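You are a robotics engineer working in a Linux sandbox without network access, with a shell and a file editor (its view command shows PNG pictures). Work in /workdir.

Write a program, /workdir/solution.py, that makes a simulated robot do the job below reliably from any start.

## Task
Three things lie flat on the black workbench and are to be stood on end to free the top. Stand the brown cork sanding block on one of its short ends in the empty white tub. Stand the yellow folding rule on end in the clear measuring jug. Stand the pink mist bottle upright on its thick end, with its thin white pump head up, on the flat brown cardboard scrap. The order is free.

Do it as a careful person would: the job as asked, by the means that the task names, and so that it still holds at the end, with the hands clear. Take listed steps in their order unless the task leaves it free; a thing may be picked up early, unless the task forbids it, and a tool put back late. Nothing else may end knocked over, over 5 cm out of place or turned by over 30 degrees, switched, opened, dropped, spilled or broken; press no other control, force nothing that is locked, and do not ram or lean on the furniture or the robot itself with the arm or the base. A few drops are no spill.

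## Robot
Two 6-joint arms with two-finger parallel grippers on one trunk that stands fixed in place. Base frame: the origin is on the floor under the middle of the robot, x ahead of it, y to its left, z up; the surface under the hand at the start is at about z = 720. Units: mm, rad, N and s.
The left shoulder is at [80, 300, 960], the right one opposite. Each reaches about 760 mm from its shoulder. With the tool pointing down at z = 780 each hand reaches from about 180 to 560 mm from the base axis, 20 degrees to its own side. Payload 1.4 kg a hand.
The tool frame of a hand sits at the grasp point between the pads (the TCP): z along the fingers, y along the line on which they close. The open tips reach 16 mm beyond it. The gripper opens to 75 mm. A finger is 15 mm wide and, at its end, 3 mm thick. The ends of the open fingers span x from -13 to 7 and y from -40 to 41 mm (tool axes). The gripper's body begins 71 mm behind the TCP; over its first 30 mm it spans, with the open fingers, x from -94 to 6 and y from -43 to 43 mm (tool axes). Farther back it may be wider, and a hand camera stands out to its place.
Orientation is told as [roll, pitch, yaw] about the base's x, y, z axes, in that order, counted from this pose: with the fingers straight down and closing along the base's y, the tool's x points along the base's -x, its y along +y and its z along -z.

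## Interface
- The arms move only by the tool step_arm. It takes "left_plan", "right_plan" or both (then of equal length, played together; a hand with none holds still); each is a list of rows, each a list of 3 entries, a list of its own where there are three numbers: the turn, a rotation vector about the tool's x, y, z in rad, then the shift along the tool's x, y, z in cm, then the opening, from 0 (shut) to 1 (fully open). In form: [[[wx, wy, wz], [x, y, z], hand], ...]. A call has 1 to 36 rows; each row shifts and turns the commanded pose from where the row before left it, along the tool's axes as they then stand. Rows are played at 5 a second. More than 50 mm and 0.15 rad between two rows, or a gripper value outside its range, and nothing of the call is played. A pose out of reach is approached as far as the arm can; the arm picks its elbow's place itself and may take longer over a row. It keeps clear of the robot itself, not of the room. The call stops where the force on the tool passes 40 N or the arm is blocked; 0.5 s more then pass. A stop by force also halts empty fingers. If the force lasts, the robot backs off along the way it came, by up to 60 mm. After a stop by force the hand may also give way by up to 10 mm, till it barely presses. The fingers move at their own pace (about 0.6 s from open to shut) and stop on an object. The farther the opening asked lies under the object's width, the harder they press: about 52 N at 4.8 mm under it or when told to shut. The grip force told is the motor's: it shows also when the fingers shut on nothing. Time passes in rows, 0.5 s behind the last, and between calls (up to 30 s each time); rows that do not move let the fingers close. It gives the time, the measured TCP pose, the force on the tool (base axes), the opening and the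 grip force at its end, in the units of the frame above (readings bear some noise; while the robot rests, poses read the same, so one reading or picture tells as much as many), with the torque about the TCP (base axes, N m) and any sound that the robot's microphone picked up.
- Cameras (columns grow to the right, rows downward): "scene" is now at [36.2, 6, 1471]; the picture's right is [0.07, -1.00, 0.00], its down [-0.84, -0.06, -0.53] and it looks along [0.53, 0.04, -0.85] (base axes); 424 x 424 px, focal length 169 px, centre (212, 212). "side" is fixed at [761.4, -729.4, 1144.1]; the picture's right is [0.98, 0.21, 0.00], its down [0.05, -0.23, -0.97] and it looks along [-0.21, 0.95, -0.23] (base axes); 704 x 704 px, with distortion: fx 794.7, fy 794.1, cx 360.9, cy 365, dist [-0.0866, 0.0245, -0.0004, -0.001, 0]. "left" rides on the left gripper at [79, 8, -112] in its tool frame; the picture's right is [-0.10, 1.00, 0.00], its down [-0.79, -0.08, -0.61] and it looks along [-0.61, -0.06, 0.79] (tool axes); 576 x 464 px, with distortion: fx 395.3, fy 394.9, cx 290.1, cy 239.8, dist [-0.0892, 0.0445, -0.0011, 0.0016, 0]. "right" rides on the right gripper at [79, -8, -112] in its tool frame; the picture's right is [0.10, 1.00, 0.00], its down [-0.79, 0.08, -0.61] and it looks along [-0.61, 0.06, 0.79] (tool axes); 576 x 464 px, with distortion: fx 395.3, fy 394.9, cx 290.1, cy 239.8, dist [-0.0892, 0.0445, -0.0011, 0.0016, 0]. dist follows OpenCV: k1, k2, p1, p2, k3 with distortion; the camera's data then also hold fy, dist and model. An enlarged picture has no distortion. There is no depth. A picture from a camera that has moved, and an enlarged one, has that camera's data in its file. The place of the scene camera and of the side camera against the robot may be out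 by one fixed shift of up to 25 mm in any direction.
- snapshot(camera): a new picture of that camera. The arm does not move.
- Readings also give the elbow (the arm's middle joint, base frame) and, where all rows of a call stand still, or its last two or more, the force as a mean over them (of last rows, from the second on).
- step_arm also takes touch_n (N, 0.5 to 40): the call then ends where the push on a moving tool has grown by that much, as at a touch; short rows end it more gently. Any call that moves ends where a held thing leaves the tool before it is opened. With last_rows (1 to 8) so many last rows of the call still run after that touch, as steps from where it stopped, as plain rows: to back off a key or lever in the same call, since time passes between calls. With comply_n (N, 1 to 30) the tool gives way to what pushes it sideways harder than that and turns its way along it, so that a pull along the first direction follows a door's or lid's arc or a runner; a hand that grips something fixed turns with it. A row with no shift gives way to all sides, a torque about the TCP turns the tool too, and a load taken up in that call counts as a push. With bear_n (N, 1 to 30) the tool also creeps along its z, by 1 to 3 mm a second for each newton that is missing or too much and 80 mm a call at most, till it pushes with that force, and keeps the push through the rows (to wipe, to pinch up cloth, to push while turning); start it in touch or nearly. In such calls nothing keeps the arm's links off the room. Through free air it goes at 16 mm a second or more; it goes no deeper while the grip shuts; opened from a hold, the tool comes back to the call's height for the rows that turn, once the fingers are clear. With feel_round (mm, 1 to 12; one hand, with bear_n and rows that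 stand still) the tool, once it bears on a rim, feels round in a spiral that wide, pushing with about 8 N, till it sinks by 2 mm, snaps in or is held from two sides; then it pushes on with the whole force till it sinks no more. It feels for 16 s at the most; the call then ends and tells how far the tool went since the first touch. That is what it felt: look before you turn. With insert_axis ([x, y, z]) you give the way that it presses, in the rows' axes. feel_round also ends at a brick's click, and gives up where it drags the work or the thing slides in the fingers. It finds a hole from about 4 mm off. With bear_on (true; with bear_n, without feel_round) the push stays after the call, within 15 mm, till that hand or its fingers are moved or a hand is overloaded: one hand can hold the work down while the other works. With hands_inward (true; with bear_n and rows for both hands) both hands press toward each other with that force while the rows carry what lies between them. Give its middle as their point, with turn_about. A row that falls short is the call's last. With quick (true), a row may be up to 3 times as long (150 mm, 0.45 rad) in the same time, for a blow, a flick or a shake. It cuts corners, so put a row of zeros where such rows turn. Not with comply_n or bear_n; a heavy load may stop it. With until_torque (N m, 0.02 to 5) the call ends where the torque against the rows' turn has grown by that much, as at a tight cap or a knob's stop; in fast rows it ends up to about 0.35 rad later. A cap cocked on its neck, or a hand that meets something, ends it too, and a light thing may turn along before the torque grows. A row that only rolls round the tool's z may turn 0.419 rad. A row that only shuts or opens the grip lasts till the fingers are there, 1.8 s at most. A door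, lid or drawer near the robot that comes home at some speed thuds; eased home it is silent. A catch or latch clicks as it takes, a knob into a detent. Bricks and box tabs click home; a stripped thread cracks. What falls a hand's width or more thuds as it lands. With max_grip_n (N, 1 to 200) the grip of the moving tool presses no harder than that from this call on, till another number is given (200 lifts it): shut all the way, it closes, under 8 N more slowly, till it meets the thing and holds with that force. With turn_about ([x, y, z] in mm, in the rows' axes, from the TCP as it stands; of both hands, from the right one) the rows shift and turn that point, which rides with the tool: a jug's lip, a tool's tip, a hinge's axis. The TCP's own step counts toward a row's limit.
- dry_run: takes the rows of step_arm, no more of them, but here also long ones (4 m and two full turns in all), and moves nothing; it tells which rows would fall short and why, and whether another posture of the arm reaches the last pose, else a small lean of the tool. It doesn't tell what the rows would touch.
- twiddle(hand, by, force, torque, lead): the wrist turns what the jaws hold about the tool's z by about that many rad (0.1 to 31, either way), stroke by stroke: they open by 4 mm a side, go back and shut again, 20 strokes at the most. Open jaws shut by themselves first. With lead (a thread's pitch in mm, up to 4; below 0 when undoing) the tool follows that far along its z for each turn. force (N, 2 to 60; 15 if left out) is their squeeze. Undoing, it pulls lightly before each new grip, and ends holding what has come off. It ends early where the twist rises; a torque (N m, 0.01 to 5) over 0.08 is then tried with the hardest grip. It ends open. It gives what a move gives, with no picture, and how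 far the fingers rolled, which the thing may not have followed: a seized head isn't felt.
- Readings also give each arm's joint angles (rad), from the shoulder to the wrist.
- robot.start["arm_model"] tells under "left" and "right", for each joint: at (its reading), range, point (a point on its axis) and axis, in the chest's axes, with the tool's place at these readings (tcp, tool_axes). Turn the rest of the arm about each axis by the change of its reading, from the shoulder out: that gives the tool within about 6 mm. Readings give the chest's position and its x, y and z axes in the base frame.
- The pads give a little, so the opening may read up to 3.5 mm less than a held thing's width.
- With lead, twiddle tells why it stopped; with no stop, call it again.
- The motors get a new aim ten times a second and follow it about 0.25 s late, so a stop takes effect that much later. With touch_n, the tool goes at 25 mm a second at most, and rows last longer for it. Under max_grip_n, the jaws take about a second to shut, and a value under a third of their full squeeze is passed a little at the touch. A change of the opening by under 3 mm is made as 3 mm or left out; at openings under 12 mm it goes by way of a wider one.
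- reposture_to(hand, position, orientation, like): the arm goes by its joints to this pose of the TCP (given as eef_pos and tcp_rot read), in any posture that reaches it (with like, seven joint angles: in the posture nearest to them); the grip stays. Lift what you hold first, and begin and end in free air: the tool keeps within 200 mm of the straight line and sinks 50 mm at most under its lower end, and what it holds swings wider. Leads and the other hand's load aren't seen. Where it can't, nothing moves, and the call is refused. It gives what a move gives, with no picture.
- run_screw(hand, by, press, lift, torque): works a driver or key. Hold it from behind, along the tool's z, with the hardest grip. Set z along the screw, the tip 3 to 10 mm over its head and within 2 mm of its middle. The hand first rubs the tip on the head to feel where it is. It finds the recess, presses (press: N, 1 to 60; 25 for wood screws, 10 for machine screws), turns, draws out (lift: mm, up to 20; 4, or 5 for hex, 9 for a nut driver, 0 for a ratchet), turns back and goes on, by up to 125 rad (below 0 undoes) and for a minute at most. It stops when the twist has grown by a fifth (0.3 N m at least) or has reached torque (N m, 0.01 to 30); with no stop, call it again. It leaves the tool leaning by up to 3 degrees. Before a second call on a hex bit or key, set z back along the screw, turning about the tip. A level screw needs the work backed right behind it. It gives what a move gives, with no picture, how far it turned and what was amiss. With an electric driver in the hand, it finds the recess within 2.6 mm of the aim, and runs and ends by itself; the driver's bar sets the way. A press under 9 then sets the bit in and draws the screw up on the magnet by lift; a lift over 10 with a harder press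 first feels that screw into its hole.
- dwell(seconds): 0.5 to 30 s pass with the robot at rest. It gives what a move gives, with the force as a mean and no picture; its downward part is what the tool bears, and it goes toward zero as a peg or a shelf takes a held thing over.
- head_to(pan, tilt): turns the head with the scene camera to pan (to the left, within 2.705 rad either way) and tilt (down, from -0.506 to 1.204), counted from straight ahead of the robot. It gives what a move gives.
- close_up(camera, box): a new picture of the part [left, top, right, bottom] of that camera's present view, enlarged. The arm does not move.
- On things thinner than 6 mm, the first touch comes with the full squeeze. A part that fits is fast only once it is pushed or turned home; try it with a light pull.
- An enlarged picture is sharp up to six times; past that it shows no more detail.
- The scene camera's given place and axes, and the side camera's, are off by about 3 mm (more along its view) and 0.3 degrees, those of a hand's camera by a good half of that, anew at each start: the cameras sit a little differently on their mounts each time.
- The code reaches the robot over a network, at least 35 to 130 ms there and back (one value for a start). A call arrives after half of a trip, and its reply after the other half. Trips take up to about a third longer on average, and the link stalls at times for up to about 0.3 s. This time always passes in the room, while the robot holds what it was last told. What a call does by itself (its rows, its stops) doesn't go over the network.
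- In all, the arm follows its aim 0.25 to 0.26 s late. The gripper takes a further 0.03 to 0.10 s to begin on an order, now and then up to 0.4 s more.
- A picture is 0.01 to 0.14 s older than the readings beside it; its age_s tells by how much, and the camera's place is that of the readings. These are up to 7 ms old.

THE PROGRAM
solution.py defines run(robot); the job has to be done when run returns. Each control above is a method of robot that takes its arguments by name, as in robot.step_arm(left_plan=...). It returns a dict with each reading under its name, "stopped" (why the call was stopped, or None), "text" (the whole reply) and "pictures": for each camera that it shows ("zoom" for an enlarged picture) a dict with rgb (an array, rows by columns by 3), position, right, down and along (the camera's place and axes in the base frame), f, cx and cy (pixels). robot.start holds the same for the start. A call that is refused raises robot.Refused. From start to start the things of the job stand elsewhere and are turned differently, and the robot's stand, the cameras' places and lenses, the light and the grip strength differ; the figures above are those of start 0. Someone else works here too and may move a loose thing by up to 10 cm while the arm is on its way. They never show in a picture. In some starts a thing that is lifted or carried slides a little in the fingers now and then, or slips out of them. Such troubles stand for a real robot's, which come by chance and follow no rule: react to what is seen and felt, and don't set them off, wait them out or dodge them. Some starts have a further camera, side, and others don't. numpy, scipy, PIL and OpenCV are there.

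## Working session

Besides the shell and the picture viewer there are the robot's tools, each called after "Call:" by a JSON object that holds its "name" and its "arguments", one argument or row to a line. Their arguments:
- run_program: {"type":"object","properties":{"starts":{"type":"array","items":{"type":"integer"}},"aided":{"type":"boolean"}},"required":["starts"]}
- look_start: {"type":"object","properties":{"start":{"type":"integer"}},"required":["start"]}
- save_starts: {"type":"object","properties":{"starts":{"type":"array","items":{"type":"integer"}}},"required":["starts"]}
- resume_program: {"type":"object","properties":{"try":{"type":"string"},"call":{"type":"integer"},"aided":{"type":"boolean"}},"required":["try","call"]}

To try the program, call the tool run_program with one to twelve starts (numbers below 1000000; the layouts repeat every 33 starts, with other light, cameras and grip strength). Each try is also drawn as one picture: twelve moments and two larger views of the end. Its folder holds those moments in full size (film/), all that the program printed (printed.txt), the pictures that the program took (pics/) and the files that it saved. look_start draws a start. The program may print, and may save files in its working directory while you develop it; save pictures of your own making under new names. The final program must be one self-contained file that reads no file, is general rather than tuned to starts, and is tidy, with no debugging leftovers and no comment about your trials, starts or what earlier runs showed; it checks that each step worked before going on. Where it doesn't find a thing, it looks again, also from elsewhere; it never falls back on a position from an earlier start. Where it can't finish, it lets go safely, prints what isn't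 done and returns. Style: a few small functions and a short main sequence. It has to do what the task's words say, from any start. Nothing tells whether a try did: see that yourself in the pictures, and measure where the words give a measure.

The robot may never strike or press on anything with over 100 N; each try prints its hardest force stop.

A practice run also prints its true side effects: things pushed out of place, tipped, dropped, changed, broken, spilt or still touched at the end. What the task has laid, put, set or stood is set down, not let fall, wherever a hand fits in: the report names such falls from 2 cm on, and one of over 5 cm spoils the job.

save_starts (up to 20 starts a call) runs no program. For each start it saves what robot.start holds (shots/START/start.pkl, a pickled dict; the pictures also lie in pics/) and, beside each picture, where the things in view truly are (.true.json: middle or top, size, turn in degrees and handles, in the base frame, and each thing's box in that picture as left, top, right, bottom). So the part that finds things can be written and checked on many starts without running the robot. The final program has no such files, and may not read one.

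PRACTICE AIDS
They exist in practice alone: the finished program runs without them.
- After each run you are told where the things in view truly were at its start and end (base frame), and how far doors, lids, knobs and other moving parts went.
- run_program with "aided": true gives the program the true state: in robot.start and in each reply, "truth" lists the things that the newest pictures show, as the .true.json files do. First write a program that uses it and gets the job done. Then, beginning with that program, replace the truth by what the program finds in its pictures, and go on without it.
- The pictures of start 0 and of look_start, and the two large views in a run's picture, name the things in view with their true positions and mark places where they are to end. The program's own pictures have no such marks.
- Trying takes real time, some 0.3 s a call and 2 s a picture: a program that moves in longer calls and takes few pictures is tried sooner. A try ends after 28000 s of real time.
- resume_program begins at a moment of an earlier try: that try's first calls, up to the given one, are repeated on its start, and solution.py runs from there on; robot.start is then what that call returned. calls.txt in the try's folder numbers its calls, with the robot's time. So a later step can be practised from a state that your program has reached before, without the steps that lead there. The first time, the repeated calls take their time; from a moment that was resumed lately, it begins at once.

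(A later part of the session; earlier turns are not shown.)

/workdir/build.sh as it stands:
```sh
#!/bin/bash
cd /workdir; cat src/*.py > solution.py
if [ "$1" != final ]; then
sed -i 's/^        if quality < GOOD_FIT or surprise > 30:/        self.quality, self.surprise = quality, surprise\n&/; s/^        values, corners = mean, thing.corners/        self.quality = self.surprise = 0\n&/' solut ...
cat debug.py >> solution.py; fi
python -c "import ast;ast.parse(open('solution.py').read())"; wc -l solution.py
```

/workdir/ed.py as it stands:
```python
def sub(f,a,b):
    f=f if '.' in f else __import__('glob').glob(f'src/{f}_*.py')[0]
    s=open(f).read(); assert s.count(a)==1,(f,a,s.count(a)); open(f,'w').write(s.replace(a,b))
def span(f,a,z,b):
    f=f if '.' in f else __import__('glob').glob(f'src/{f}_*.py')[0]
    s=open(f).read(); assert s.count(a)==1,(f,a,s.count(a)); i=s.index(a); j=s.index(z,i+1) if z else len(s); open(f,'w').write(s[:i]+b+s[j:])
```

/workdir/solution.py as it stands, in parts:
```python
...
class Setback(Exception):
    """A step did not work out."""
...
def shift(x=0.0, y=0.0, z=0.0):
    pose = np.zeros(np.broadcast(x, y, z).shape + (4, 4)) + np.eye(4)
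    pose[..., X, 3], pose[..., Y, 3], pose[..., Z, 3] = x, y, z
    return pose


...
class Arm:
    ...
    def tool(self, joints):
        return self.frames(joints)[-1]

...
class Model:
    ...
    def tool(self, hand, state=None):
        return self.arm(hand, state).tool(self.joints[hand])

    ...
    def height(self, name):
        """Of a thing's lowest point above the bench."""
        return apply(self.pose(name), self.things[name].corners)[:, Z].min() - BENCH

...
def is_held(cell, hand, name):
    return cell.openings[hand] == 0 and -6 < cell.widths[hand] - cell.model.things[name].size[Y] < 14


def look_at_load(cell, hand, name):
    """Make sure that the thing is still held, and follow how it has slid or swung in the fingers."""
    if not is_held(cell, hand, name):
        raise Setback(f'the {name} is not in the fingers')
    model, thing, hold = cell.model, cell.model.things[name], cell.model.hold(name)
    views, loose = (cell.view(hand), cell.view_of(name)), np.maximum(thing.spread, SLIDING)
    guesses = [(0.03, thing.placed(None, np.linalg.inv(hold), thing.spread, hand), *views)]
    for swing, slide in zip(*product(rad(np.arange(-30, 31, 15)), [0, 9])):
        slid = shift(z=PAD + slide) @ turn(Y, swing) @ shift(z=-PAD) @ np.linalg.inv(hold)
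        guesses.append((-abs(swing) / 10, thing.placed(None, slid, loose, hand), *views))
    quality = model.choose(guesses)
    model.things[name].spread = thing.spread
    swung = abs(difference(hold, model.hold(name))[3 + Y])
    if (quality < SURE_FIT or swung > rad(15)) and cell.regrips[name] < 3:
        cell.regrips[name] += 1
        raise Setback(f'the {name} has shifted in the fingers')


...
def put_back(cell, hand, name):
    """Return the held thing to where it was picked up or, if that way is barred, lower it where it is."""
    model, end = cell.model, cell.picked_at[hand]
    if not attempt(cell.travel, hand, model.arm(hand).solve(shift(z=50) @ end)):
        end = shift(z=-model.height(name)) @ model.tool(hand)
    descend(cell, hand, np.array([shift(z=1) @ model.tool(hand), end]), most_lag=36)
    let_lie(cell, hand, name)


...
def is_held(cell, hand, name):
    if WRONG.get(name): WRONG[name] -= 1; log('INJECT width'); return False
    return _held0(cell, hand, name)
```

Call:
{"name": "run_program", "arguments": {
  "starts": [150,1003],
  "aided": true
}}

```text
start 150: the program ran to its end; ended at 528 s after 368 calls; force stops 0; side effects: none; picture: runs/027_start150/film.png
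truly, at the start (base frame, mm): sanding block middle [569.0, -152.0, 735.0], turned -167.0 degrees; small tub middle [742.0, -147.0, 770.0], turned 46.0 degrees; folding rule middle [677.0, 326.0, 737.0], turned 112.0 degrees; measuring jug middle [669.0, 47.0, 792.0], turned -170.0 degrees; mist bottle middle [400.0, -104.0, 737.0], turned 0.0 degrees; cardboard scrap middle [431.0, 82.0, 722.0], turned -52.0 degrees; tin of wax middle [505.0, -280.0, 740.0], turned -90.0 degrees; mist button middle [400.0, -186.0, 737.0], slid to -0.0 (shut 0.0, open 5.0); waxing sponge middle [500.0, -390.0, 735.0]; pump head middle [400.0, -118.0, 737.0], turned 0.0 degrees; lid middle [495.0, -490.0, 768.0], turned -90.0 degrees; body butter jar middle [495.0, -490.0, 745.0], turned -90.0 degrees; comb middle [585.0, -390.0, 722.0], turned -85.0 degrees; spray cleaner trigger middle [675.0, -300.0, 900.0], turned to -0.0 degrees (shut 0.0, open 20.0); spray cleaner middle [680.0, -330.0, 832.0], turned -80.0 degrees; hair spray can middle [495.0, -600.0, 797.0], turned -90.0 degrees
truly, at the end (base frame, mm): sanding block middle [746.0, -150.0, 779.0], turned -171.0 degrees; small tub middle [742.0, -148.0, 770.0], turned 46.0 degrees; folding rule middle [691.0, 49.0, 841.0], turned -48.0 degrees; measuring jug middle [669.0, 47.0, 792.0], turned -170.0 degrees; mist bottle middle [430.0, 83.0, 778.0], turned 156.0 degrees; cardboard scrap middle [431.0, 82.0, 722.0], turned -52.0 degrees; lid middle [495.0, -600.0, 864.0], turned -90.0 degrees; lid middle [495.0, -490.0, 768.0], turned -90.0 degrees; hair spray can middle [495.0, -600.0, 797.0], turned -90.0 degrees; body butter jar middle [495.0, -490.0, 745.0], turned -90.0 degrees; waxing sponge middle [500.0, -390.0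, 735.0]; small scrubbing brush middle [495.0, 693.0, 737.0], turned 2.0 degrees; lid middle [585.0, -615.0, 794.0], turned -90.0 degrees; tin of wax middle [505.0, -280.0, 740.0], turned -90.0 degrees; oil dropper bottle middle [585.0, -615.0, 760.0], turned -90.0 degrees; comb middle [585.0, -390.0, 722.0], turned -85.0 degrees
truly, parts that move: mist button slides from 0 (shut) to 5 (open) mm: -0 at the start, -0 to -0 on the way, -0 at the end; spray cleaner trigger turns from 0 (shut) to 20 (open) degrees: -0 at the start, -0 to -0 on the way, -0 at the end; plywood drawer slides from 0 (shut) to 190 (open) mm: 0 at the start, 0 to 0 on the way, 0 at the end
advance: the rule is not under the hand
advance: no hand can get at the rule
advance: the rule is not under the hand
advance: the rule is not under the hand
advance: no hand can get at the rule
advance: the fingers have not closed on the bottle

start 1003: the program ran to its end; ended at 614 s after 457 calls; force stops 0; side effects: none; picture: runs/027_start1003/film.png
truly, at the start (base frame, mm): sanding block middle [607.0, 35.0, 735.0], turned 27.0 degrees; small tub middle [769.0, -64.0, 770.0], turned 124.0 degrees; folding rule middle [655.0, 375.0, 737.0], turned -110.0 degrees; measuring jug middle [793.0, 154.0, 792.0], turned 167.0 degrees; mist bottle middle [450.0, -4.0, 737.0], turned 0.0 degrees; cardboard scrap middle [487.0, 159.0, 722.0], turned -176.0 degrees; lid middle [545.0, -390.0, 768.0], turned -90.0 degrees; waxing sponge middle [550.0, -290.0, 735.0]; body butter jar middle [545.0, -390.0, 745.0], turned -90.0 degrees; lid middle [545.0, -500.0, 864.0], turned -90.0 degrees; tin of wax middle [555.0, -180.0, 740.0], turned -90.0 degrees; hair spray can middle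 [545.0, -500.0, 797.0], turned -90.0 degrees; mist button middle [450.0, -86.0, 737.0], slid to -0.0 (shut 0.0, open 5.0); comb middle [635.0, -290.0, 722.0], turned -85.0 degrees; pump head middle [450.0, -18.0, 737.0], turned 0.0 degrees; spray cleaner trigger middle [725.0, -200.0, 900.0], turned to -0.0 degrees (shut 0.0, open 20.0)
truly, at the end (base frame, mm): sanding block middle [772.0, -66.0, 779.0], turned 69.0 degrees; small tub middle [768.0, -66.0, 770.0], turned 123.0 degrees; folding rule middle [793.0, 154.0, 841.0], turned 167.0 degrees; measuring jug middle [793.0, 154.0, 792.0], turned 167.0 degrees; mist bottle middle [488.0, 157.0, 778.0], turned 138.0 degrees; cardboard scrap middle [487.0, 159.0, 722.0], turned -176.0 degrees; lid middle [545.0, -500.0, 864.0], turned -90.0 degrees; hair spray can middle [545.0, -500.0, 797.0], turned -90.0 degrees; lid middle [545.0, -390.0, 768.0], turned -90.0 degrees; body butter jar middle [545.0, -390.0, 745.0], turned -90.0 degrees; lid middle [635.0, -515.0, 794.0], turned -90.0 degrees; waxing sponge middle [550.0, -290.0, 735.0]
truly, parts that move: mist button slides from 0 (shut) to 5 (open) mm: -0 at the start, -0 to -0 on the way, -0 at the end; spray cleaner trigger turns from 0 (shut) to 20 (open) degrees: -0 at the start, -0 to -0 on the way, -0 at the end; plywood drawer slides from 0 (shut) to 190 (open) mm: 0 at the start, 0 to 0 on the way, 0 at the end
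advance: the rule is not under the hand
advance: the rule is not under the hand
advance: the rule is nowhere to be seen
advance: the rule is not under the hand
advance: the fingers have not closed on the bottle
advance: the right arm did not get through (stopped in row 8 (right hand): the held thing left the tool; the commanded pose is now the measured one)
advance: the bottle has shifted in the fingers
travel: the right arm did not get through (stopped in row 1 (right hand): the held thing left the tool; the commanded pose is now the measured one)
```

```bash
cd /workdir && grep -v "glide\|  try\|fit scene b" runs/027_start1003/log.txt | cut -c1-240 | tail -42
```

```text
[291 p147] track right bottle seen q0.94 s1 err [ 0.6 -0.8  0.2] tilt 90/0
[293 p148] track right bottle seen q0.94 s2 err [ 0.5 -0.8  0.2] tilt 90/0
[300 p149] INJECT width
[301 p149] SETBACK the fingers have not closed on the bottle
[309 p153] fit scene rule ok q0.72 s0 err [ 1.1 -0.   0.5] tilt 90/90 
[310 p154] find bottle 0 
[315 p158] find bottle 0.9990080663312144 err [ 1.2 -0.6  0. ] tilt 90/0
[322 p163] calib left [ 0.1 -0.2 -0.2 -1.9  0.1 -0.6] [0.2 0.3 0.4 0.5 0.2 0.2] err [ 7.4 -1.2 -0.8] tilt 90/82
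[322 p163] PLAN bottle right fetch a-5 b0 u-16 c1.31 [449.7  -2.7]
[327 p166] track right bottle seen q0.97 s13 err [ 0.6 -0.2  0.2] tilt 90/0
[329 p167] track right bottle seen q0.90 s3 err [ 0.5 -0.2  0.2] tilt 90/0
[335 p168] grip bottle width 34.2
[336 p168] STOPPED stopped in row 8 (right hand): the held thing left the tool; the commanded pose is now the measured one
[336 p168] SETBACK the right arm did not get through (stopped in row 8 (right hand): the held thing left the tool; the commanded pose is now the measured one)
[344 p172] fit scene rule ok q0.76 s0 err [0.8 0.3 0.5] tilt 90/90 
[345 p173] find bottle 0.9932431757033855 err [ 0.6 -0.2 -0.9] tilt 90/2
[345 p173] PLAN bottle right fetch a-10 b0 u-2 c1.31 [459.5   1.8]
[350 p176] track right bottle seen q1.00 s2 err [-2.3  0.1  4.7] tilt 90/1
[352 p177] track right bottle seen q0.89 s2 err [-2.2  0.4  4.6] tilt 90/1
[358 p178] grip bottle width 34.2
[367 p184] carry end [ 380.4 -203.1  741.4] q [ 20.  57. 107.  34.   9. -72.] fix [-1.3 -2.3 -1.9]
[374 p184] descend 4.1 lag z [-1.6  0.  -0.9  0.1  3.9  7.6] xy [2 2 1 1 1 1] F [1.2, 1.8, 2.5] err [-1.3  0.3  2.2] tilt 91/0
[383 p190] fit scene rule ok q0.74 s0 err [0.9 0.6 0.5] tilt 90/90 
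[383 p190] PLAN bottle right direct a30 b0 u-22 c0.10 [ 382.4 -201.7]
[387 p193] track right bottle seen q1.00 s3 err [ 1.1 -1.3  0. ] tilt 90/0
[389 p194] track right bottle seen q0.94 s1 err [ 1.1 -1.5  0. ] tilt 90/0
[397 p195] grip bottle width 34.2
[400 p197] SETBACK the bottle has shifted in the fingers
[401 p197] STOPPED stopped in row 1 (right hand): the held thing left the tool; the commanded pose is now the measured one
[401 p197] SETBACK the right arm did not get through (stopped in row 1 (right hand): the held thing left the tool; the commanded pose is now the measured one)
[411 p197] descend -10.4 lag z [ 0.  -0.1  0.2  0.2  0.5 -0.6  0.2  3.9  7.7] xy [1 1 0 0 0 2 2 1 3] F [-0.3, -1.1, 1.9] err [ 8.7 -4.4  4.3] tilt 90/16
[412 p197] TRUTH mist bottle [386.0, -202.0, 737.0] -> [362.0, -199.0, 737.0] -13.0 90
[416 p199] track scene bottle moved q1.00 s0 err [ 0.9 -1.8 -0. ] tilt 90/0
[418 p201] fit scene rule ok q0.76 s0 err [0.8 0.3 0.5] tilt 90/90 
[418 p201] PLAN bottle right direct a30 b0 u-22 c0.42 [ 363.4 -198.9]
[423 p204] track right bottle seen q0.97 s2 err [ 0.6 -2.1 -0. ] tilt 90/0
[425 p205] track right bottle seen q0.94 s1 err [ 0.7 -2.3  0. ] tilt 90/0
[431 p206] grip bottle width 34.2
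[440 p212] carry end [483.3 152.9 799.9] q [ 48.  36.  75. -10.  -0.  -2.] fix [1.5 2.4 5. ]
[446 p212] descend 9.5 lag z [-1.2  2.8  1.6  5.4  9.2] xy [1 2 2 2 3] F [1.3, -0.2, 0.1] err [-1.5  1.7  9.8] tilt 1/89
[456 p218] fit scene rule ok q0.73 s0 err [0.8 0.  0.4] tilt 90/90 
[457 p219] END {'sanding block': ([772.0, -66.0, 779.0], 90), 'small tub': ([768.0, -66.0, 770.0], 0), 'folding rule': ([793.0, 154.0, 841.0], 90), 'measuring jug': ([793.0, 154.0, 792.0], 0), 'mist bottle': ([488.0, 157.0, 778.0], 0), 'car
```

```bash
cd /workdir && python - <<'E'
from ed import *
sub('f',"""def look_at_load(cell, hand, name):
    \"\"\"Make sure that the thing is still held, and follow how it has slid or swung in the fingers.\"\"\"
    if not is_held(cell, hand, name):
        raise Setback(f'the {name} is not in the fingers')
""","""def check_held(cell, hand, name):
    if not is_held(cell, hand, name):
        raise Setback(f'the {name} is not in the fingers')


def look_at_load(cell, hand, name):
    \"\"\"Make sure that the thing is still held, and follow how it has slid or swung in the fingers.\"\"\"
    check_held(cell, hand, name)
""")
sub('f',"""        end = shift(z=-model.height(name)) @ model.tool(hand)
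""","""        end = shift(z=-model.height(name)) @ model.tool(hand)
    check_held(cell, hand, name)
""")
E
./build.sh final && cp solution.py old/final_b.py && cp -r src old/src_v2e && grep -n -i "start [0-9]\|trial\b\|debug\|TODO\|open(" solution.py; awk 'length>125' solution.py | head; python -m pyflakes solution.py 2>&1 | head
```

```text
1305 solution.py
581:            trial = copy.copy(self)
582:            trial.things, trial.belief = dict(self.things), copy.deepcopy(self.belief)
583:            trial.put(thing)
584:            if quality := trial.fit(views[0], thing.name):
585:                others = [trial.fit(view, thing.name) for view in views[1:]]
587:                trials.append((merit, quality, trial, views[0], thing))
590:        _, quality, trial, view, thing = max(trials, key=lambda tried: tried[0])
591:        self.things, self.belief = trial.things, trial.belief
python3.13: No module named pyflakes
```

Call:
{"name": "run_program", "arguments": {
  "starts": [1011,1012,1013,1014,1015,1016,1017,1018,1019,1020,1021,1022]
}}

```text
start 1011: the program ran to its end; ended at 356 s after 242 calls; force stops 0; side effects: none; picture: runs/028_start1011/film.png
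truly, at the start (base frame, mm): sanding block middle [586.0, 30.0, 735.0], turned -96.0 degrees; small tub middle [573.0, -103.0, 770.0], turned -6.0 degrees; folding rule middle [651.0, 310.0, 737.0], turned -105.0 degrees; measuring jug middle [720.0, 80.0, 792.0], turned 73.0 degrees; mist bottle middle [400.0, -54.0, 737.0], turned 0.0 degrees; cardboard scrap middle [483.0, 240.0, 722.0], turned 131.0 degrees; waxing sponge middle [500.0, -340.0, 735.0]; tin of wax middle [505.0, -230.0, 740.0], turned -90.0 degrees; lid middle [495.0, -440.0, 768.0], turned -90.0 degrees; mist button middle [400.0, -136.0, 737.0], slid to -0.0 (shut 0.0, open 5.0); body butter jar middle [495.0, -440.0, 745.0], turned -90.0 degrees; pump head middle [400.0, -68.0, 737.0], turned 0.0 degrees; comb middle [585.0, -340.0, 722.0], turned -85.0 degrees; lid middle [495.0, -550.0, 864.0], turned -90.0 degrees; spray cleaner trigger middle [675.0, -250.0, 900.0], turned to -0.0 degrees (shut 0.0, open 20.0); hair spray can middle [495.0, -550.0, 797.0], turned -90.0 degrees
truly, at the end (base frame, mm): sanding block middle [579.0, -104.0, 779.0], turned -18.0 degrees; small tub middle [573.0, -103.0, 770.0], turned -6.0 degrees; folding rule middle [723.0, 64.0, 841.0], turned 8.0 degrees; measuring jug middle [720.0, 80.0, 792.0], turned 73.0 degrees; mist bottle middle [493.0, 235.0, 778.0], turned 142.0 degrees; cardboard scrap middle [483.0, 240.0, 722.0], turned 131.0 degrees; lid middle [495.0, -550.0, 864.0], turned -90.0 degrees; hair spray can middle [495.0, -550.0, 797.0], turned -90.0 degrees; lid middle [495.0, -440.0, 768.0], turned -90.0 degrees; body butter jar middle [495.0, -440.0, 745.0], turned -90.0 degrees; mist button middle [493.0, 235.0, 860.0], slid to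 -0.0 (shut 0.0, open 5.0); waxing sponge middle [500.0, -340.0, 735.0]; pump head middle [493.0, 235.0, 792.0], turned 142.0 degrees; lid middle [585.0, -565.0, 794.0], turned -90.0 degrees; oil dropper bottle middle [585.0, -565.0, 760.0], turned -90.0 degrees; small scrubbing brush middle [495.0, 743.0, 737.0], turned 2.0 degrees
truly, parts that move: mist button slides from 0 (shut) to 5 (open) mm: -0 at the start, -0 to -0 on the way, -0 at the end; spray cleaner trigger turns from 0 (shut) to 20 (open) degrees: -0 at the start, -0 to -0 on the way, -0 at the end; plywood drawer slides from 0 (shut) to 190 (open) mm: 0 at the start, 0 to 0 on the way, 0 at the end

start 1012: the program ran to its end; ended at 421 s after 280 calls; force stops 0; side effects: none; picture: runs/028_start1012/film.png
truly, at the start (base frame, mm): sanding block middle [571.0, -6.0, 735.0], turned 82.0 degrees; small tub middle [725.0, -77.0, 770.0], turned -110.0 degrees; folding rule middle [659.0, 230.0, 737.0], turned 112.0 degrees; measuring jug middle [812.0, 118.0, 792.0], turned -92.0 degrees; mist bottle middle [400.0, -4.0, 737.0], turned 0.0 degrees; cardboard scrap middle [494.0, 338.0, 722.0], turned -153.0 degrees; lid middle [495.0, -390.0, 768.0], turned -90.0 degrees; waxing sponge middle [500.0, -290.0, 735.0]; body butter jar middle [495.0, -390.0, 745.0], turned -90.0 degrees; tin of wax middle [505.0, -180.0, 740.0], turned -90.0 degrees; lid middle [495.0, -500.0, 864.0], turned -90.0 degrees; hair spray can middle [495.0, -500.0, 797.0], turned -90.0 degrees; comb middle [585.0, -290.0, 722.0], turned -85.0 degrees; mist button middle [400.0, -86.0, 737.0], slid to -0.0 (shut 0.0, open 5.0); pump head middle [400.0, -18.0, 737.0], turned 0.0 degrees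; spray cleaner trigger middle [675.0, -200.0, 900.0], turned to -0.0 degrees (shut 0.0, open 20.0)
truly, at the end (base frame, mm): sanding block middle [724.0, -80.0, 779.0], turned 57.0 degrees; small tub middle [725.0, -77.0, 770.0], turned -110.0 degrees; folding rule middle [801.0, 139.0, 841.0], turned 33.0 degrees; measuring jug middle [812.0, 118.0, 792.0], turned -92.0 degrees; mist bottle middle [492.0, 341.0, 778.0], turned 45.0 degrees; cardboard scrap middle [495.0, 338.0, 722.0], turned -153.0 degrees; lid middle [495.0, -500.0, 864.0], turned -90.0 degrees; mist button middle [492.0, 341.0, 860.0], slid to -0.0 (shut 0.0, open 5.0); hair spray can middle [495.0, -500.0, 797.0], turned -90.0 degrees; pump head middle [492.0, 341.0, 792.0], turned 45.0 degrees; lid middle [495.0, -390.0, 768.0], turned -90.0 degrees; body butter jar middle [495.0, -390.0, 745.0], turned -90.0 degrees; lid middle [585.0, -515.0, 794.0], turned -90.0 degrees; waxing sponge middle [500.0, -290.0, 735.0]; oil dropper bottle middle [585.0, -515.0, 760.0], turned -90.0 degrees
truly, parts that move: mist button slides from 0 (shut) to 5 (open) mm: -0 at the start, -0 to -0 on the way, -0 at the end; spray cleaner trigger turns from 0 (shut) to 20 (open) degrees: -0 at the start, -0 to -0 on the way, -0 at the end; plywood drawer slides from 0 (shut) to 190 (open) mm: 0 at the start, 0 to 0 on the way, 0 at the end

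start 1013: the program ran to its end; ended at 397 s after 271 calls; force stops 0; side effects: none; picture: runs/028_start1013/film.png
truly, at the start (base frame, mm): sanding block middle [487.0, 82.0, 735.0], turned 17.0 degrees; small tub middle [553.0, -55.0, 770.0], turned -136.0 degrees; folding rule middle [633.0, 319.0, 737.0], turned 52.0 degrees; measuring jug middle [759.0, 18.0, 792.0], turned -49.0 degrees; mist bottle middle [400.0, -54.0, 737.0], turned 0.0 degrees; cardboard scrap middle [459.0, 253.0, 722.0], turned -41.0 degrees; waxing sponge middle [500.0, -340.0, 735.0]; tin of wax middle [505.0, -230.0, 740.0], turned -90.0 degrees; lid middle [495.0, -440.0, 768.0], turned -90.0 degrees; mist button middle [400.0, -136.0, 737.0], slid to -0.0 (shut 0.0, open 5.0); body butter jar middle [495.0, -440.0, 745.0], turned -90.0 degrees; pump head middle [400.0, -68.0, 737.0], turned 0.0 degrees; comb middle [585.0, -340.0, 722.0], turned -85.0 degrees; lid middle [495.0, -550.0, 864.0], turned -90.0 degrees; spray cleaner trigger middle [675.0, -250.0, 900.0], turned to -0.0 degrees (shut 0.0, open 20.0); hair spray can middle [495.0, -550.0, 797.0], turned -90.0 degrees
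truly, at the end (base frame, mm): sanding block middle [557.0, -55.0, 779.0], turned 17.0 degrees; small tub middle [553.0, -55.0, 770.0], turned -136.0 degrees; folding rule middle [754.0, 27.0, 841.0], turned 148.0 degrees; measuring jug middle [759.0, 18.0, 792.0], turned -49.0 degrees; mist bottle middle [461.0, 249.0, 778.0], turned 145.0 degrees; cardboard scrap middle [459.0, 253.0, 722.0], turned -41.0 degrees; lid middle [495.0, -550.0, 864.0], turned -90.0 degrees; hair spray can middle [495.0, -550.0, 797.0], turned -90.0 degrees; lid middle [495.0, -440.0, 768.0], turned -90.0 degrees; mist button middle [461.0, 249.0, 860.0], slid to -0.0 (shut 0.0, open 5.0); body butter jar middle [495.0, -440.0, 745.0], turned -90.0 degrees; pump head middle [461.0, 249.0, 792.0], turned 145.0 degrees; waxing sponge middle [500.0, -340.0, 735.0]; lid middle [585.0, -565.0, 794.0], turned -90.0 degrees; oil dropper bottle middle [585.0, -565.0, 760.0], turned -90.0 degrees; small scrubbing brush middle [495.0, 743.0, 737.0], turned 2.0 degrees
truly, parts that move: mist button slides from 0 (shut) to 5 (open) mm: -0 at the start, -0 to -0 on the way, -0 at the end; spray cleaner trigger turns from 0 (shut) to 20 (open) degrees: -0 at the start, -0 to -0 on the way, -0 at the end; plywood drawer slides from 0 (shut) to 190 (open) mm: 0 at the start, 0 to 0 on the way, 0 at the end
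advance: the block has shifted in the fingers

start 1014: the program ran to its end; ended at 412 s after 271 calls; force stops 0; side effects: none; picture: runs/028_start1014/film.png
truly, at the start (base frame, mm): sanding block middle [509.0, -16.0, 735.0], turned -136.0 degrees; small tub middle [651.0, -167.0, 770.0], turned -165.0 degrees; folding rule middle [570.0, 229.0, 737.0], turned -87.0 degrees; measuring jug middle [712.0, 72.0, 792.0], turned 172.0 degrees; mist bottle middle [400.0, -104.0, 737.0], turned 0.0 degrees; cardboard scrap middle [482.0, 259.0, 722.0], turned 58.0 degrees; tin of wax middle [505.0, -280.0, 740.0], turned -90.0 degrees; mist button middle [400.0, -186.0, 737.0], slid to -0.0 (shut 0.0, open 5.0); waxing sponge middle [500.0, -390.0, 735.0]; pump head middle [400.0, -118.0, 737.0], turned 0.0 degrees; lid middle [495.0, -490.0, 768.0], turned -90.0 degrees; body butter jar middle [495.0, -490.0, 745.0], turned -90.0 degrees; comb middle [585.0, -390.0, 722.0], turned -85.0 degrees; spray cleaner trigger middle [675.0, -300.0, 900.0], turned to -0.0 degrees (shut 0.0, open 20.0); spray cleaner middle [680.0, -330.0, 832.0], turned -80.0 degrees; hair spray can middle [495.0, -600.0, 797.0], turned -90.0 degrees
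truly, at the end (base frame, mm): sanding block middle [653.0, -165.0, 779.0], turned 155.0 degrees; small tub middle [651.0, -167.0, 770.0], turned -165.0 degrees; folding rule middle [729.0, 71.0, 841.0], turned -32.0 degrees; measuring jug middle [712.0, 72.0, 792.0], turned 172.0 degrees; mist bottle middle [481.0, 259.0, 778.0], turned 142.0 degrees; cardboard scrap middle [482.0, 259.0, 722.0], turned 58.0 degrees; lid middle [495.0, -600.0, 864.0], turned -90.0 degrees; lid middle [495.0, -490.0, 768.0], turned -90.0 degrees; hair spray can middle [495.0, -600.0, 797.0], turned -90.0 degrees; body butter jar middle [495.0, -490.0, 745.0], turned -90.0 degrees; mist button middle [481.0, 259.0, 860.0], slid to -0.0 (shut 0.0, open 5.0); pump head middle [481.0, 259.0, 792.0], turned 142.0 degrees; waxing sponge middle [500.0, -390.0, 735.0]; small scrubbing brush middle [495.0, 693.0, 737.0], turned 2.0 degrees; lid middle [585.0, -615.0, 794.0], turned -90.0 degrees; tin of wax middle [505.0, -280.0, 740.0], turned -90.0 degrees
truly, parts that move: mist button slides from 0 (shut) to 5 (open) mm: -0 at the start, -0 to -0 on the way, -0 at the end; spray cleaner trigger turns from 0 (shut) to 20 (open) degrees: -0 at the start, -0 to -0 on the way, -0 at the end; plywood drawer slides from 0 (shut) to 190 (open) mm: 0 at the start, 0 to 0 on the way, 0 at the end
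advance: the left arm did not get through (stopped in row 7 (left hand): the held thing left the tool; the commanded pose is now the measured one)
advance: the bottle has shifted in the fingers

start 1015: the program ran to its end; ended at 419 s after 279 calls; force stops 0; side effects: none; picture: runs/028_start1015/film.png
truly, at the start (base frame, mm): sanding block middle [444.0, -58.0, 735.0], turned -38.0 degrees; small tub middle [637.0, -132.0, 770.0], turned -31.0 degrees; folding rule middle [559.0, 390.0, 737.0], turned 45.0 degrees; measuring jug middle [694.0, 86.0, 792.0], turned 151.0 degrees; mist bottle middle [350.0, -54.0, 737.0], turned 0.0 degrees; cardboard scrap middle [480.0, 190.0, 722.0], turned -113.0 degrees; waxing sponge middle [450.0, -340.0, 735.0]; tin of wax middle [455.0, -230.0, 740.0], turned -90.0 degrees; lid middle [445.0, -440.0, 768.0], turned -90.0 degrees; body butter jar middle [445.0, -440.0, 745.0], turned -90.0 degrees; comb middle [535.0, -340.0, 722.0], turned -85.0 degrees; mist button middle [350.0, -136.0, 737.0], slid to -0.0 (shut 0.0, open 5.0); spray cleaner trigger middle [625.0, -250.0, 900.0], turned to -0.0 degrees (shut 0.0, open 20.0); spray cleaner middle [630.0, -280.0, 832.0], turned -80.0 degrees; pump head middle [350.0, -68.0, 737.0], turned 0.0 degrees; lid middle [445.0, -550.0, 864.0], turned -90.0 degrees
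truly, at the end (base frame, mm): sanding block middle [640.0, -130.0, 779.0], turned -57.0 degrees; small tub middle [637.0, -132.0, 770.0], turned -31.0 degrees; folding rule middle [709.0, 76.0, 841.0], turned -19.0 degrees; measuring jug middle [694.0, 86.0, 792.0], turned 151.0 degrees; mist bottle middle [481.0, 188.0, 778.0], turned 139.0 degrees; cardboard scrap middle [480.0, 190.0, 722.0], turned -113.0 degrees; lid middle [445.0, -550.0, 864.0], turned -90.0 degrees; hair spray can middle [445.0, -550.0, 797.0], turned -90.0 degrees; lid middle [445.0, -440.0, 768.0], turned -90.0 degrees; body butter jar middle [445.0, -440.0, 745.0], turned -90.0 degrees; waxing sponge middle [450.0, -340.0, 735.0]; lid middle [535.0, -565.0, 794.0], turned -90.0 degrees; oil dropper bottle middle [535.0, -565.0, 760.0], turned -90.0 degrees; small scrubbing brush middle [445.0, 743.0, 737.0], turned 2.0 degrees; mist button middle [481.0, 188.0, 860.0], slid to -0.0 (shut 0.0, open 5.0); tin of wax middle [455.0, -230.0, 740.0], turned -90.0 degrees
truly, parts that move: mist button slides from 0 (shut) to 5 (open) mm: -0 at the start, -0 to -0 on the way, -0 at the end; spray cleaner trigger turns from 0 (shut) to 20 (open) degrees: -0 at the start, -0 to -0 on the way, -0 at the end; plywood drawer slides from 0 (shut) to 190 (open) mm: 0 at the start, 0 to 0 on the way, 0 at the end
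advance: the left arm did not get through (stopped in row 10 (left hand): the held thing left the tool; the commanded pose is now the measured one)

start 1016: the program ran to its end; ended at 368 s after 243 calls; force stops 0; side effects: none; picture: runs/028_start1016/film.png
truly, at the start (base frame, mm): sanding block middle [517.0, 79.0, 735.0], turned 60.0 degrees; small tub middle [749.0, -79.0, 770.0], turned -154.0 degrees; folding rule middle [564.0, 430.0, 737.0], turned -79.0 degrees; measuring jug middle [785.0, 112.0, 792.0], turned -77.0 degrees; mist bottle middle [400.0, -4.0, 737.0], turned 0.0 degrees; cardboard scrap middle [490.0, 287.0, 722.0], turned -89.0 degrees; lid middle [495.0, -390.0, 768.0], turned -90.0 degrees; waxing sponge middle [500.0, -290.0, 735.0]; body butter jar middle [495.0, -390.0, 745.0], turned -90.0 degrees; tin of wax middle [505.0, -180.0, 740.0], turned -90.0 degrees; lid middle [495.0, -500.0, 864.0], turned -90.0 degrees; hair spray can middle [495.0, -500.0, 797.0], turned -90.0 degrees; comb middle [585.0, -290.0, 722.0], turned -85.0 degrees; mist button middle [400.0, -86.0, 737.0], slid to -0.0 (shut 0.0, open 5.0); pump head middle [400.0, -18.0, 737.0], turned 0.0 degrees; spray cleaner trigger middle [675.0, -200.0, 900.0], turned to -0.0 degrees (shut 0.0, open 20.0)
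truly, at the end (base frame, mm): sanding block middle [750.0, -80.0, 779.0], turned 10.0 degrees; small tub middle [749.0, -79.0, 770.0], turned -154.0 degrees; folding rule middle [783.0, 129.0, 841.0], turned -36.0 degrees; measuring jug middle [785.0, 112.0, 792.0], turned -77.0 degrees; mist bottle middle [491.0, 289.0, 778.0], turned 38.0 degrees; cardboard scrap middle [491.0, 287.0, 722.0], turned -89.0 degrees; lid middle [495.0, -500.0, 864.0], turned -90.0 degrees; hair spray can middle [495.0, -500.0, 797.0], turned -90.0 degrees; mist button middle [491.0, 289.0, 860.0], slid to -0.0 (shut 0.0, open 5.0); pump head middle [491.0, 289.0, 792.0], turned 38.0 degrees; lid middle [495.0, -390.0, 768.0], turned -90.0 degrees; body butter jar middle [495.0, -390.0, 745.0], turned -90.0 degrees; lid middle [585.0, -515.0, 794.0], turned -90.0 degrees; waxing sponge middle [500.0, -290.0, 735.0]; oil dropper bottle middle [585.0, -515.0, 760.0], turned -90.0 degrees
truly, parts that move: mist button slides from 0 (shut) to 5 (open) mm: -0 at the start, -0 to -0 on the way, -0 at the end; spray cleaner trigger turns from 0 (shut) to 20 (open) degrees: -0 at the start, -0 to -0 on the way, -0 at the end; plywood drawer slides from 0 (shut) to 190 (open) mm: 0 at the start, 0 to 0 on the way, 0 at the end

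start 1017: the program ran to its end; ended at 307 s after 207 calls; force stops 0; side effects: none; picture: runs/028_start1017/film.png
truly, at the start (base frame, mm): sanding block middle [451.0, -87.0, 735.0], turned -158.0 degrees; small tub middle [637.0, -124.0, 770.0], turned 99.0 degrees; folding rule middle [478.0, 299.0, 737.0], turned 21.0 degrees; measuring jug middle [729.0, 110.0, 792.0], turned -67.0 degrees; mist bottle middle [350.0, -54.0, 737.0], turned 0.0 degrees; cardboard scrap middle [392.0, 182.0, 722.0], turned -155.0 degrees; waxing sponge middle [450.0, -340.0, 735.0]; tin of wax middle [455.0, -230.0, 740.0], turned -90.0 degrees; lid middle [445.0, -440.0, 768.0], turned -90.0 degrees; body butter jar middle [445.0, -440.0, 745.0], turned -90.0 degrees; comb middle [535.0, -340.0, 722.0], turned -85.0 degrees; mist button middle [350.0, -136.0, 737.0], slid to -0.0 (shut 0.0, open 5.0); spray cleaner trigger middle [625.0, -250.0, 900.0], turned to -0.0 degrees (shut 0.0, open 20.0); pump head middle [350.0, -68.0, 737.0], turned 0.0 degrees; spray cleaner middle [630.0, -280.0, 832.0], turned -80.0 degrees; lid middle [445.0, -550.0, 864.0], turned -90.0 degrees
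truly, at the end (base frame, mm): sanding block middle [643.0, -125.0, 779.0], turned 41.0 degrees; small tub middle [637.0, -124.0, 770.0], turned 99.0 degrees; folding rule middle [722.0, 121.0, 841.0], turned -65.0 degrees; measuring jug middle [729.0, 110.0, 792.0], turned -67.0 degrees; mist bottle middle [394.0, 182.0, 778.0], turned 145.0 degrees; cardboard scrap middle [392.0, 182.0, 722.0], turned -155.0 degrees; lid middle [445.0, -550.0, 864.0], turned -90.0 degrees; hair spray can middle [445.0, -550.0, 797.0], turned -90.0 degrees; lid middle [445.0, -440.0, 768.0], turned -90.0 degrees; body butter jar middle [445.0, -440.0, 745.0], turned -90.0 degrees; waxing sponge middle [450.0, -340.0, 735.0]; lid middle [535.0, -565.0, 794.0], turned -90.0 degrees; mist button middle [394.0, 182.0, 860.0], slid to -0.0 (shut 0.0, open 5.0); pump head middle [394.0, 182.0, 792.0], turned 145.0 degrees; oil dropper bottle middle [535.0, -565.0, 760.0], turned -90.0 degrees; small scrubbing brush middle [445.0, 743.0, 737.0], turned 2.0 degrees
truly, parts that move: mist button slides from 0 (shut) to 5 (open) mm: -0 at the start, -0 to -0 on the way, -0 at the end; spray cleaner trigger turns from 0 (shut) to 20 (open) degrees: -0 at the start, -0 to -0 on the way, -0 at the end; plywood drawer slides from 0 (shut) to 190 (open) mm: 0 at the start, 0 to 0 on the way, 0 at the end

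start 1018: the program ran to its end; ended at 409 s after 280 calls; force stops 0; side effects: none; picture: runs/028_start1018/film.png
truly, at the start (base frame, mm): sanding block middle [492.0, -36.0, 735.0], turned 172.0 degrees; small tub middle [734.0, -77.0, 770.0], turned 110.0 degrees; folding rule middle [504.0, 345.0, 737.0], turned -22.0 degrees; measuring jug middle [758.0, 107.0, 792.0], turned 105.0 degrees; mist bottle middle [400.0, -54.0, 737.0], turned 0.0 degrees; cardboard scrap middle [531.0, 199.0, 722.0], turned -112.0 degrees; waxing sponge middle [500.0, -340.0, 735.0]; tin of wax middle [505.0, -230.0, 740.0], turned -90.0 degrees; lid middle [495.0, -440.0, 768.0], turned -90.0 degrees; mist button middle [400.0, -136.0, 737.0], slid to -0.0 (shut 0.0, open 5.0); body butter jar middle [495.0, -440.0, 745.0], turned -90.0 degrees; pump head middle [400.0, -68.0, 737.0], turned 0.0 degrees; comb middle [585.0, -340.0, 722.0], turned -85.0 degrees; lid middle [495.0, -550.0, 864.0], turned -90.0 degrees; hair spray can middle [495.0, -550.0, 797.0], turned -90.0 degrees; spray cleaner trigger middle [675.0, -250.0, 900.0], turned to -0.0 degrees (shut 0.0, open 20.0)
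truly, at the end (base frame, mm): sanding block middle [737.0, -80.0, 779.0], turned -123.0 degrees; small tub middle [734.0, -77.0, 770.0], turned 110.0 degrees; folding rule middle [761.0, 97.0, 841.0], turned 2.0 degrees; measuring jug middle [758.0, 107.0, 792.0], turned 105.0 degrees; mist bottle middle [530.0, 189.0, 778.0], turned 136.0 degrees; cardboard scrap middle [531.0, 199.0, 722.0], turned -112.0 degrees; lid middle [495.0, -550.0, 864.0], turned -90.0 degrees; hair spray can middle [495.0, -550.0, 797.0], turned -90.0 degrees; lid middle [495.0, -440.0, 768.0], turned -90.0 degrees; body butter jar middle [495.0, -440.0, 745.0], turned -90.0 degrees; waxing sponge middle [500.0, -340.0, 735.0]; lid middle [585.0, -565.0, 794.0], turned -90.0 degrees; oil dropper bottle middle [585.0, -565.0, 760.0], turned -90.0 degrees; small scrubbing brush middle [495.0, 743.0, 737.0], turned 2.0 degrees; mist button middle [530.0, 189.0, 860.0], slid to -0.0 (shut 0.0, open 5.0)
truly, parts that move: mist button slides from 0 (shut) to 5 (open) mm: -0 at the start, -0 to -0 on the way, -0 at the end; spray cleaner trigger turns from 0 (shut) to 20 (open) degrees: -0 at the start, -0 to -0 on the way, -0 at the end; plywood drawer slides from 0 (shut) to 190 (open) mm: 0 at the start, 0 to 0 on the way, 0 at the end
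advance: the left arm did not get through (stopped in row 12 (left hand): the held thing left the tool; the commanded pose is now the measured one)
advance: the rule is not under the hand

start 1019: the program ran to its end; ended at 353 s after 255 calls; force stops 0; side effects: none; picture: runs/028_start1019/film.png
truly, at the start (base frame, mm): sanding block middle [586.0, 186.0, 735.0], turned 55.0 degrees; small tub middle [655.0, -102.0, 770.0], turned 98.0 degrees; folding rule middle [597.0, 447.0, 737.0], turned 96.0 degrees; measuring jug middle [744.0, 82.0, 792.0], turned -99.0 degrees; mist bottle middle [350.0, -4.0, 737.0], turned 0.0 degrees; cardboard scrap middle [451.0, 143.0, 722.0], turned -100.0 degrees; lid middle [445.0, -390.0, 768.0], turned -90.0 degrees; waxing sponge middle [450.0, -290.0, 735.0]; body butter jar middle [445.0, -390.0, 745.0], turned -90.0 degrees; tin of wax middle [455.0, -180.0, 740.0], turned -90.0 degrees; lid middle [445.0, -500.0, 864.0], turned -90.0 degrees; comb middle [535.0, -290.0, 722.0], turned -85.0 degrees; hair spray can middle [445.0, -500.0, 797.0], turned -90.0 degrees; spray cleaner middle [630.0, -230.0, 832.0], turned -80.0 degrees; lid middle [535.0, -515.0, 794.0], turned -90.0 degrees; oil dropper bottle middle [535.0, -515.0, 760.0], turned -90.0 degrees
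truly, at the end (base frame, mm): sanding block middle [663.0, -99.0, 779.0], turned -128.0 degrees; small tub middle [655.0, -102.0, 770.0], turned 98.0 degrees; folding rule middle [754.0, 98.0, 841.0], turned 68.0 degrees; measuring jug middle [744.0, 82.0, 792.0], turned -98.0 degrees; mist bottle middle [451.0, 139.0, 778.0], turned 138.0 degrees; cardboard scrap middle [451.0, 143.0, 722.0], turned -100.0 degrees; lid middle [445.0, -500.0, 864.0], turned -90.0 degrees; hair spray can middle [445.0, -500.0, 797.0], turned -90.0 degrees; lid middle [445.0, -390.0, 768.0], turned -90.0 degrees; body butter jar middle [445.0, -390.0, 745.0], turned -90.0 degrees; lid middle [535.0, -515.0, 794.0], turned -90.0 degrees; oil dropper bottle middle [535.0, -515.0, 760.0], turned -90.0 degrees; waxing sponge middle [450.0, -290.0, 735.0]; small scrubbing brush middle [445.0, 793.0, 737.0], turned 2.0 degrees; mist button middle [451.0, 139.0, 860.0], slid to -0.0 (shut 0.0, open 5.0); pump head middle [451.0, 139.0, 792.0], turned 138.0 degrees
truly, parts that move: mist button slides from 0 (shut) to 5 (open) mm: -0 at the start, -0 to -0 on the way, -0 at the end; spray cleaner trigger turns from 0 (shut) to 20 (open) degrees: -0 at the start, -0 to -0 on the way, -0 at the end; plywood drawer slides from 0 (shut) to 190 (open) mm: 0 at the start, 0 to 0 on the way, 0 at the end

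start 1020: the program ran to its end; ended at 426 s after 288 calls; force stops 0; side effects: none; picture: runs/028_start1020/film.png
truly, at the start (base frame, mm): sanding block middle [584.0, 75.0, 735.0], turned 163.0 degrees; small tub middle [768.0, -82.0, 770.0], turned 3.0 degrees; folding rule middle [676.0, 347.0, 737.0], turned -114.0 degrees; measuring jug middle [785.0, 121.0, 792.0], turned -21.0 degrees; mist bottle middle [450.0, -4.0, 737.0], turned 0.0 degrees; cardboard scrap middle [507.0, 311.0, 722.0], turned 139.0 degrees; lid middle [545.0, -390.0, 768.0], turned -90.0 degrees; waxing sponge middle [550.0, -290.0, 735.0]; body butter jar middle [545.0, -390.0, 745.0], turned -90.0 degrees; tin of wax middle [555.0, -180.0, 740.0], turned -90.0 degrees; lid middle [545.0, -500.0, 864.0], turned -90.0 degrees; mist button middle [450.0, -86.0, 737.0], slid to -0.0 (shut 0.0, open 5.0); hair spray can middle [545.0, -500.0, 797.0], turned -90.0 degrees; comb middle [635.0, -290.0, 722.0], turned -85.0 degrees; pump head middle [450.0, -18.0, 737.0], turned 0.0 degrees; spray cleaner middle [730.0, -230.0, 832.0], turned -80.0 degrees
truly, at the end (base frame, mm): sanding block middle [767.0, -84.0, 779.0], turned 160.0 degrees; small tub middle [766.0, -83.0, 770.0], turned 2.0 degrees; folding rule middle [779.0, 126.0, 841.0], turned -10.0 degrees; measuring jug middle [785.0, 121.0, 792.0], turned -21.0 degrees; mist bottle middle [509.0, 313.0, 778.0], turned 41.0 degrees; cardboard scrap middle [508.0, 311.0, 722.0], turned 139.0 degrees; mist button middle [509.0, 313.0, 860.0], slid to -0.0 (shut 0.0, open 5.0); lid middle [545.0, -500.0, 864.0], turned -90.0 degrees; pump head middle [509.0, 313.0, 792.0], turned 41.0 degrees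; hair spray can middle [545.0, -500.0, 797.0], turned -90.0 degrees; lid middle [545.0, -390.0, 768.0], turned -90.0 degrees; body butter jar middle [545.0, -390.0, 745.0], turned -90.0 degrees
truly, parts that move: mist button slides from 0 (shut) to 5 (open) mm: -0 at the start, -0 to -0 on the way, -0 at the end; spray cleaner trigger turns from 0 (shut) to 20 (open) degrees: -0 at the start, -0 to -0 on the way, -0 at the end; plywood drawer slides from 0 (shut) to 190 (open) mm: 0 at the start, 0 to 0 on the way, 0 at the end
advance: the block is not under the hand

start 1021: the program ran to its end; ended at 415 s after 293 calls; force stops 0; side effects: none; picture: runs/028_start1021/film.png
truly, at the start (base frame, mm): sanding block middle [588.0, 158.0, 735.0], turned -101.0 degrees; small tub middle [651.0, -61.0, 770.0], turned 175.0 degrees; folding rule middle [587.0, 446.0, 737.0], turned 169.0 degrees; measuring jug middle [716.0, 158.0, 792.0], turned 83.0 degrees; mist bottle middle [450.0, -4.0, 737.0], turned 0.0 degrees; cardboard scrap middle [531.0, 332.0, 722.0], turned 58.0 degrees; lid middle [545.0, -390.0, 768.0], turned -90.0 degrees; waxing sponge middle [550.0, -290.0, 735.0]; body butter jar middle [545.0, -390.0, 745.0], turned -90.0 degrees; tin of wax middle [555.0, -180.0, 740.0], turned -90.0 degrees; lid middle [545.0, -500.0, 864.0], turned -90.0 degrees; mist button middle [450.0, -86.0, 737.0], slid to -0.0 (shut 0.0, open 5.0); hair spray can middle [545.0, -500.0, 797.0], turned -90.0 degrees; pump head middle [450.0, -18.0, 737.0], turned 0.0 degrees; comb middle [635.0, -290.0, 722.0], turned -85.0 degrees; spray cleaner trigger middle [725.0, -200.0, 900.0], turned to -0.0 degrees (shut 0.0, open 20.0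)
truly, at the end (base frame, mm): sanding block middle [655.0, -61.0, 779.0], turned -54.0 degrees; small tub middle [651.0, -61.0, 770.0], turned 175.0 degrees; folding rule middle [709.0, 141.0, 841.0], turned -116.0 degrees; measuring jug middle [716.0, 158.0, 792.0], turned 83.0 degrees; mist bottle middle [530.0, 335.0, 778.0], turned 54.0 degrees; cardboard scrap middle [532.0, 332.0, 722.0], turned 58.0 degrees; lid middle [545.0, -500.0, 864.0], turned -90.0 degrees; mist button middle [530.0, 335.0, 860.0], slid to -0.0 (shut 0.0, open 5.0); pump head middle [530.0, 335.0, 792.0], turned 54.0 degrees; hair spray can middle [545.0, -500.0, 797.0], turned -90.0 degrees; lid middle [545.0, -390.0, 768.0], turned -90.0 degrees; body butter jar middle [545.0, -390.0, 745.0], turned -90.0 degrees
truly, parts that move: mist button slides from 0 (shut) to 5 (open) mm: -0 at the start, -0 to -0 on the way, -0 at the end; spray cleaner trigger turns from 0 (shut) to 20 (open) degrees: -0 at the start, -0 to -0 on the way, -0 at the end; plywood drawer slides from 0 (shut) to 190 (open) mm: 0 at the start, 0 to 0 on the way, 0 at the end

start 1022: the program ran to its end; ended at 244 s after 169 calls; force stops 0; side effects: none; picture: runs/028_start1022/film.png
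truly, at the start (base frame, mm): sanding block middle [423.0, 2.0, 735.0], turned 103.0 degrees; small tub middle [727.0, -66.0, 770.0], turned 180.0 degrees; folding rule middle [556.0, 406.0, 737.0], turned -114.0 degrees; measuring jug middle [728.0, 127.0, 792.0], turned 18.0 degrees; mist bottle middle [350.0, -54.0, 737.0], turned 0.0 degrees; cardboard scrap middle [419.0, 142.0, 722.0], turned -44.0 degrees; waxing sponge middle [450.0, -340.0, 735.0]; tin of wax middle [455.0, -230.0, 740.0], turned -90.0 degrees; lid middle [445.0, -440.0, 768.0], turned -90.0 degrees; body butter jar middle [445.0, -440.0, 745.0], turned -90.0 degrees; comb middle [535.0, -340.0, 722.0], turned -85.0 degrees; mist button middle [350.0, -136.0, 737.0], slid to -0.0 (shut 0.0, open 5.0); spray cleaner trigger middle [625.0, -250.0, 900.0], turned to -0.0 degrees (shut 0.0, open 20.0); spray cleaner middle [630.0, -280.0, 832.0], turned -80.0 degrees; pump head middle [350.0, -68.0, 737.0], turned 0.0 degrees; lid middle [445.0, -550.0, 864.0], turned -90.0 degrees
truly, at the end (base frame, mm): sanding block middle [729.0, -68.0, 779.0], turned -20.0 degrees; small tub middle [727.0, -66.0, 770.0], turned 180.0 degrees; folding rule middle [719.0, 125.0, 841.0], turned 3.0 degrees; measuring jug middle [728.0, 127.0, 792.0], turned 18.0 degrees; mist bottle middle [421.0, 144.0, 778.0], turned 141.0 degrees; cardboard scrap middle [419.0, 142.0, 722.0], turned -44.0 degrees; lid middle [445.0, -550.0, 864.0], turned -90.0 degrees; hair spray can middle [445.0, -550.0, 797.0], turned -90.0 degrees; lid middle [445.0, -440.0, 768.0], turned -90.0 degrees; body butter jar middle [445.0, -440.0, 745.0], turned -90.0 degrees; waxing sponge middle [450.0, -340.0, 735.0]; lid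 middle [535.0, -565.0, 794.0], turned -90.0 degrees; oil dropper bottle middle [535.0, -565.0, 760.0], turned -90.0 degrees; small scrubbing brush middle [445.0, 743.0, 737.0], turned 2.0 degrees; mist button middle [421.0, 144.0, 860.0], slid to -0.0 (shut 0.0, open 5.0); tin of wax middle [455.0, -230.0, 740.0], turned -90.0 degrees
truly, parts that move: mist button slides from 0 (shut) to 5 (open) mm: -0 at the start, -0 to -0 on the way, -0 at the end; spray cleaner trigger turns from 0 (shut) to 20 (open) degrees: -0 at the start, -0 to -0 on the way, -0 at the end; plywood drawer slides from 0 (shut) to 190 (open) mm: 0 at the start, 0 to 0 on the way, 0 at the end
```

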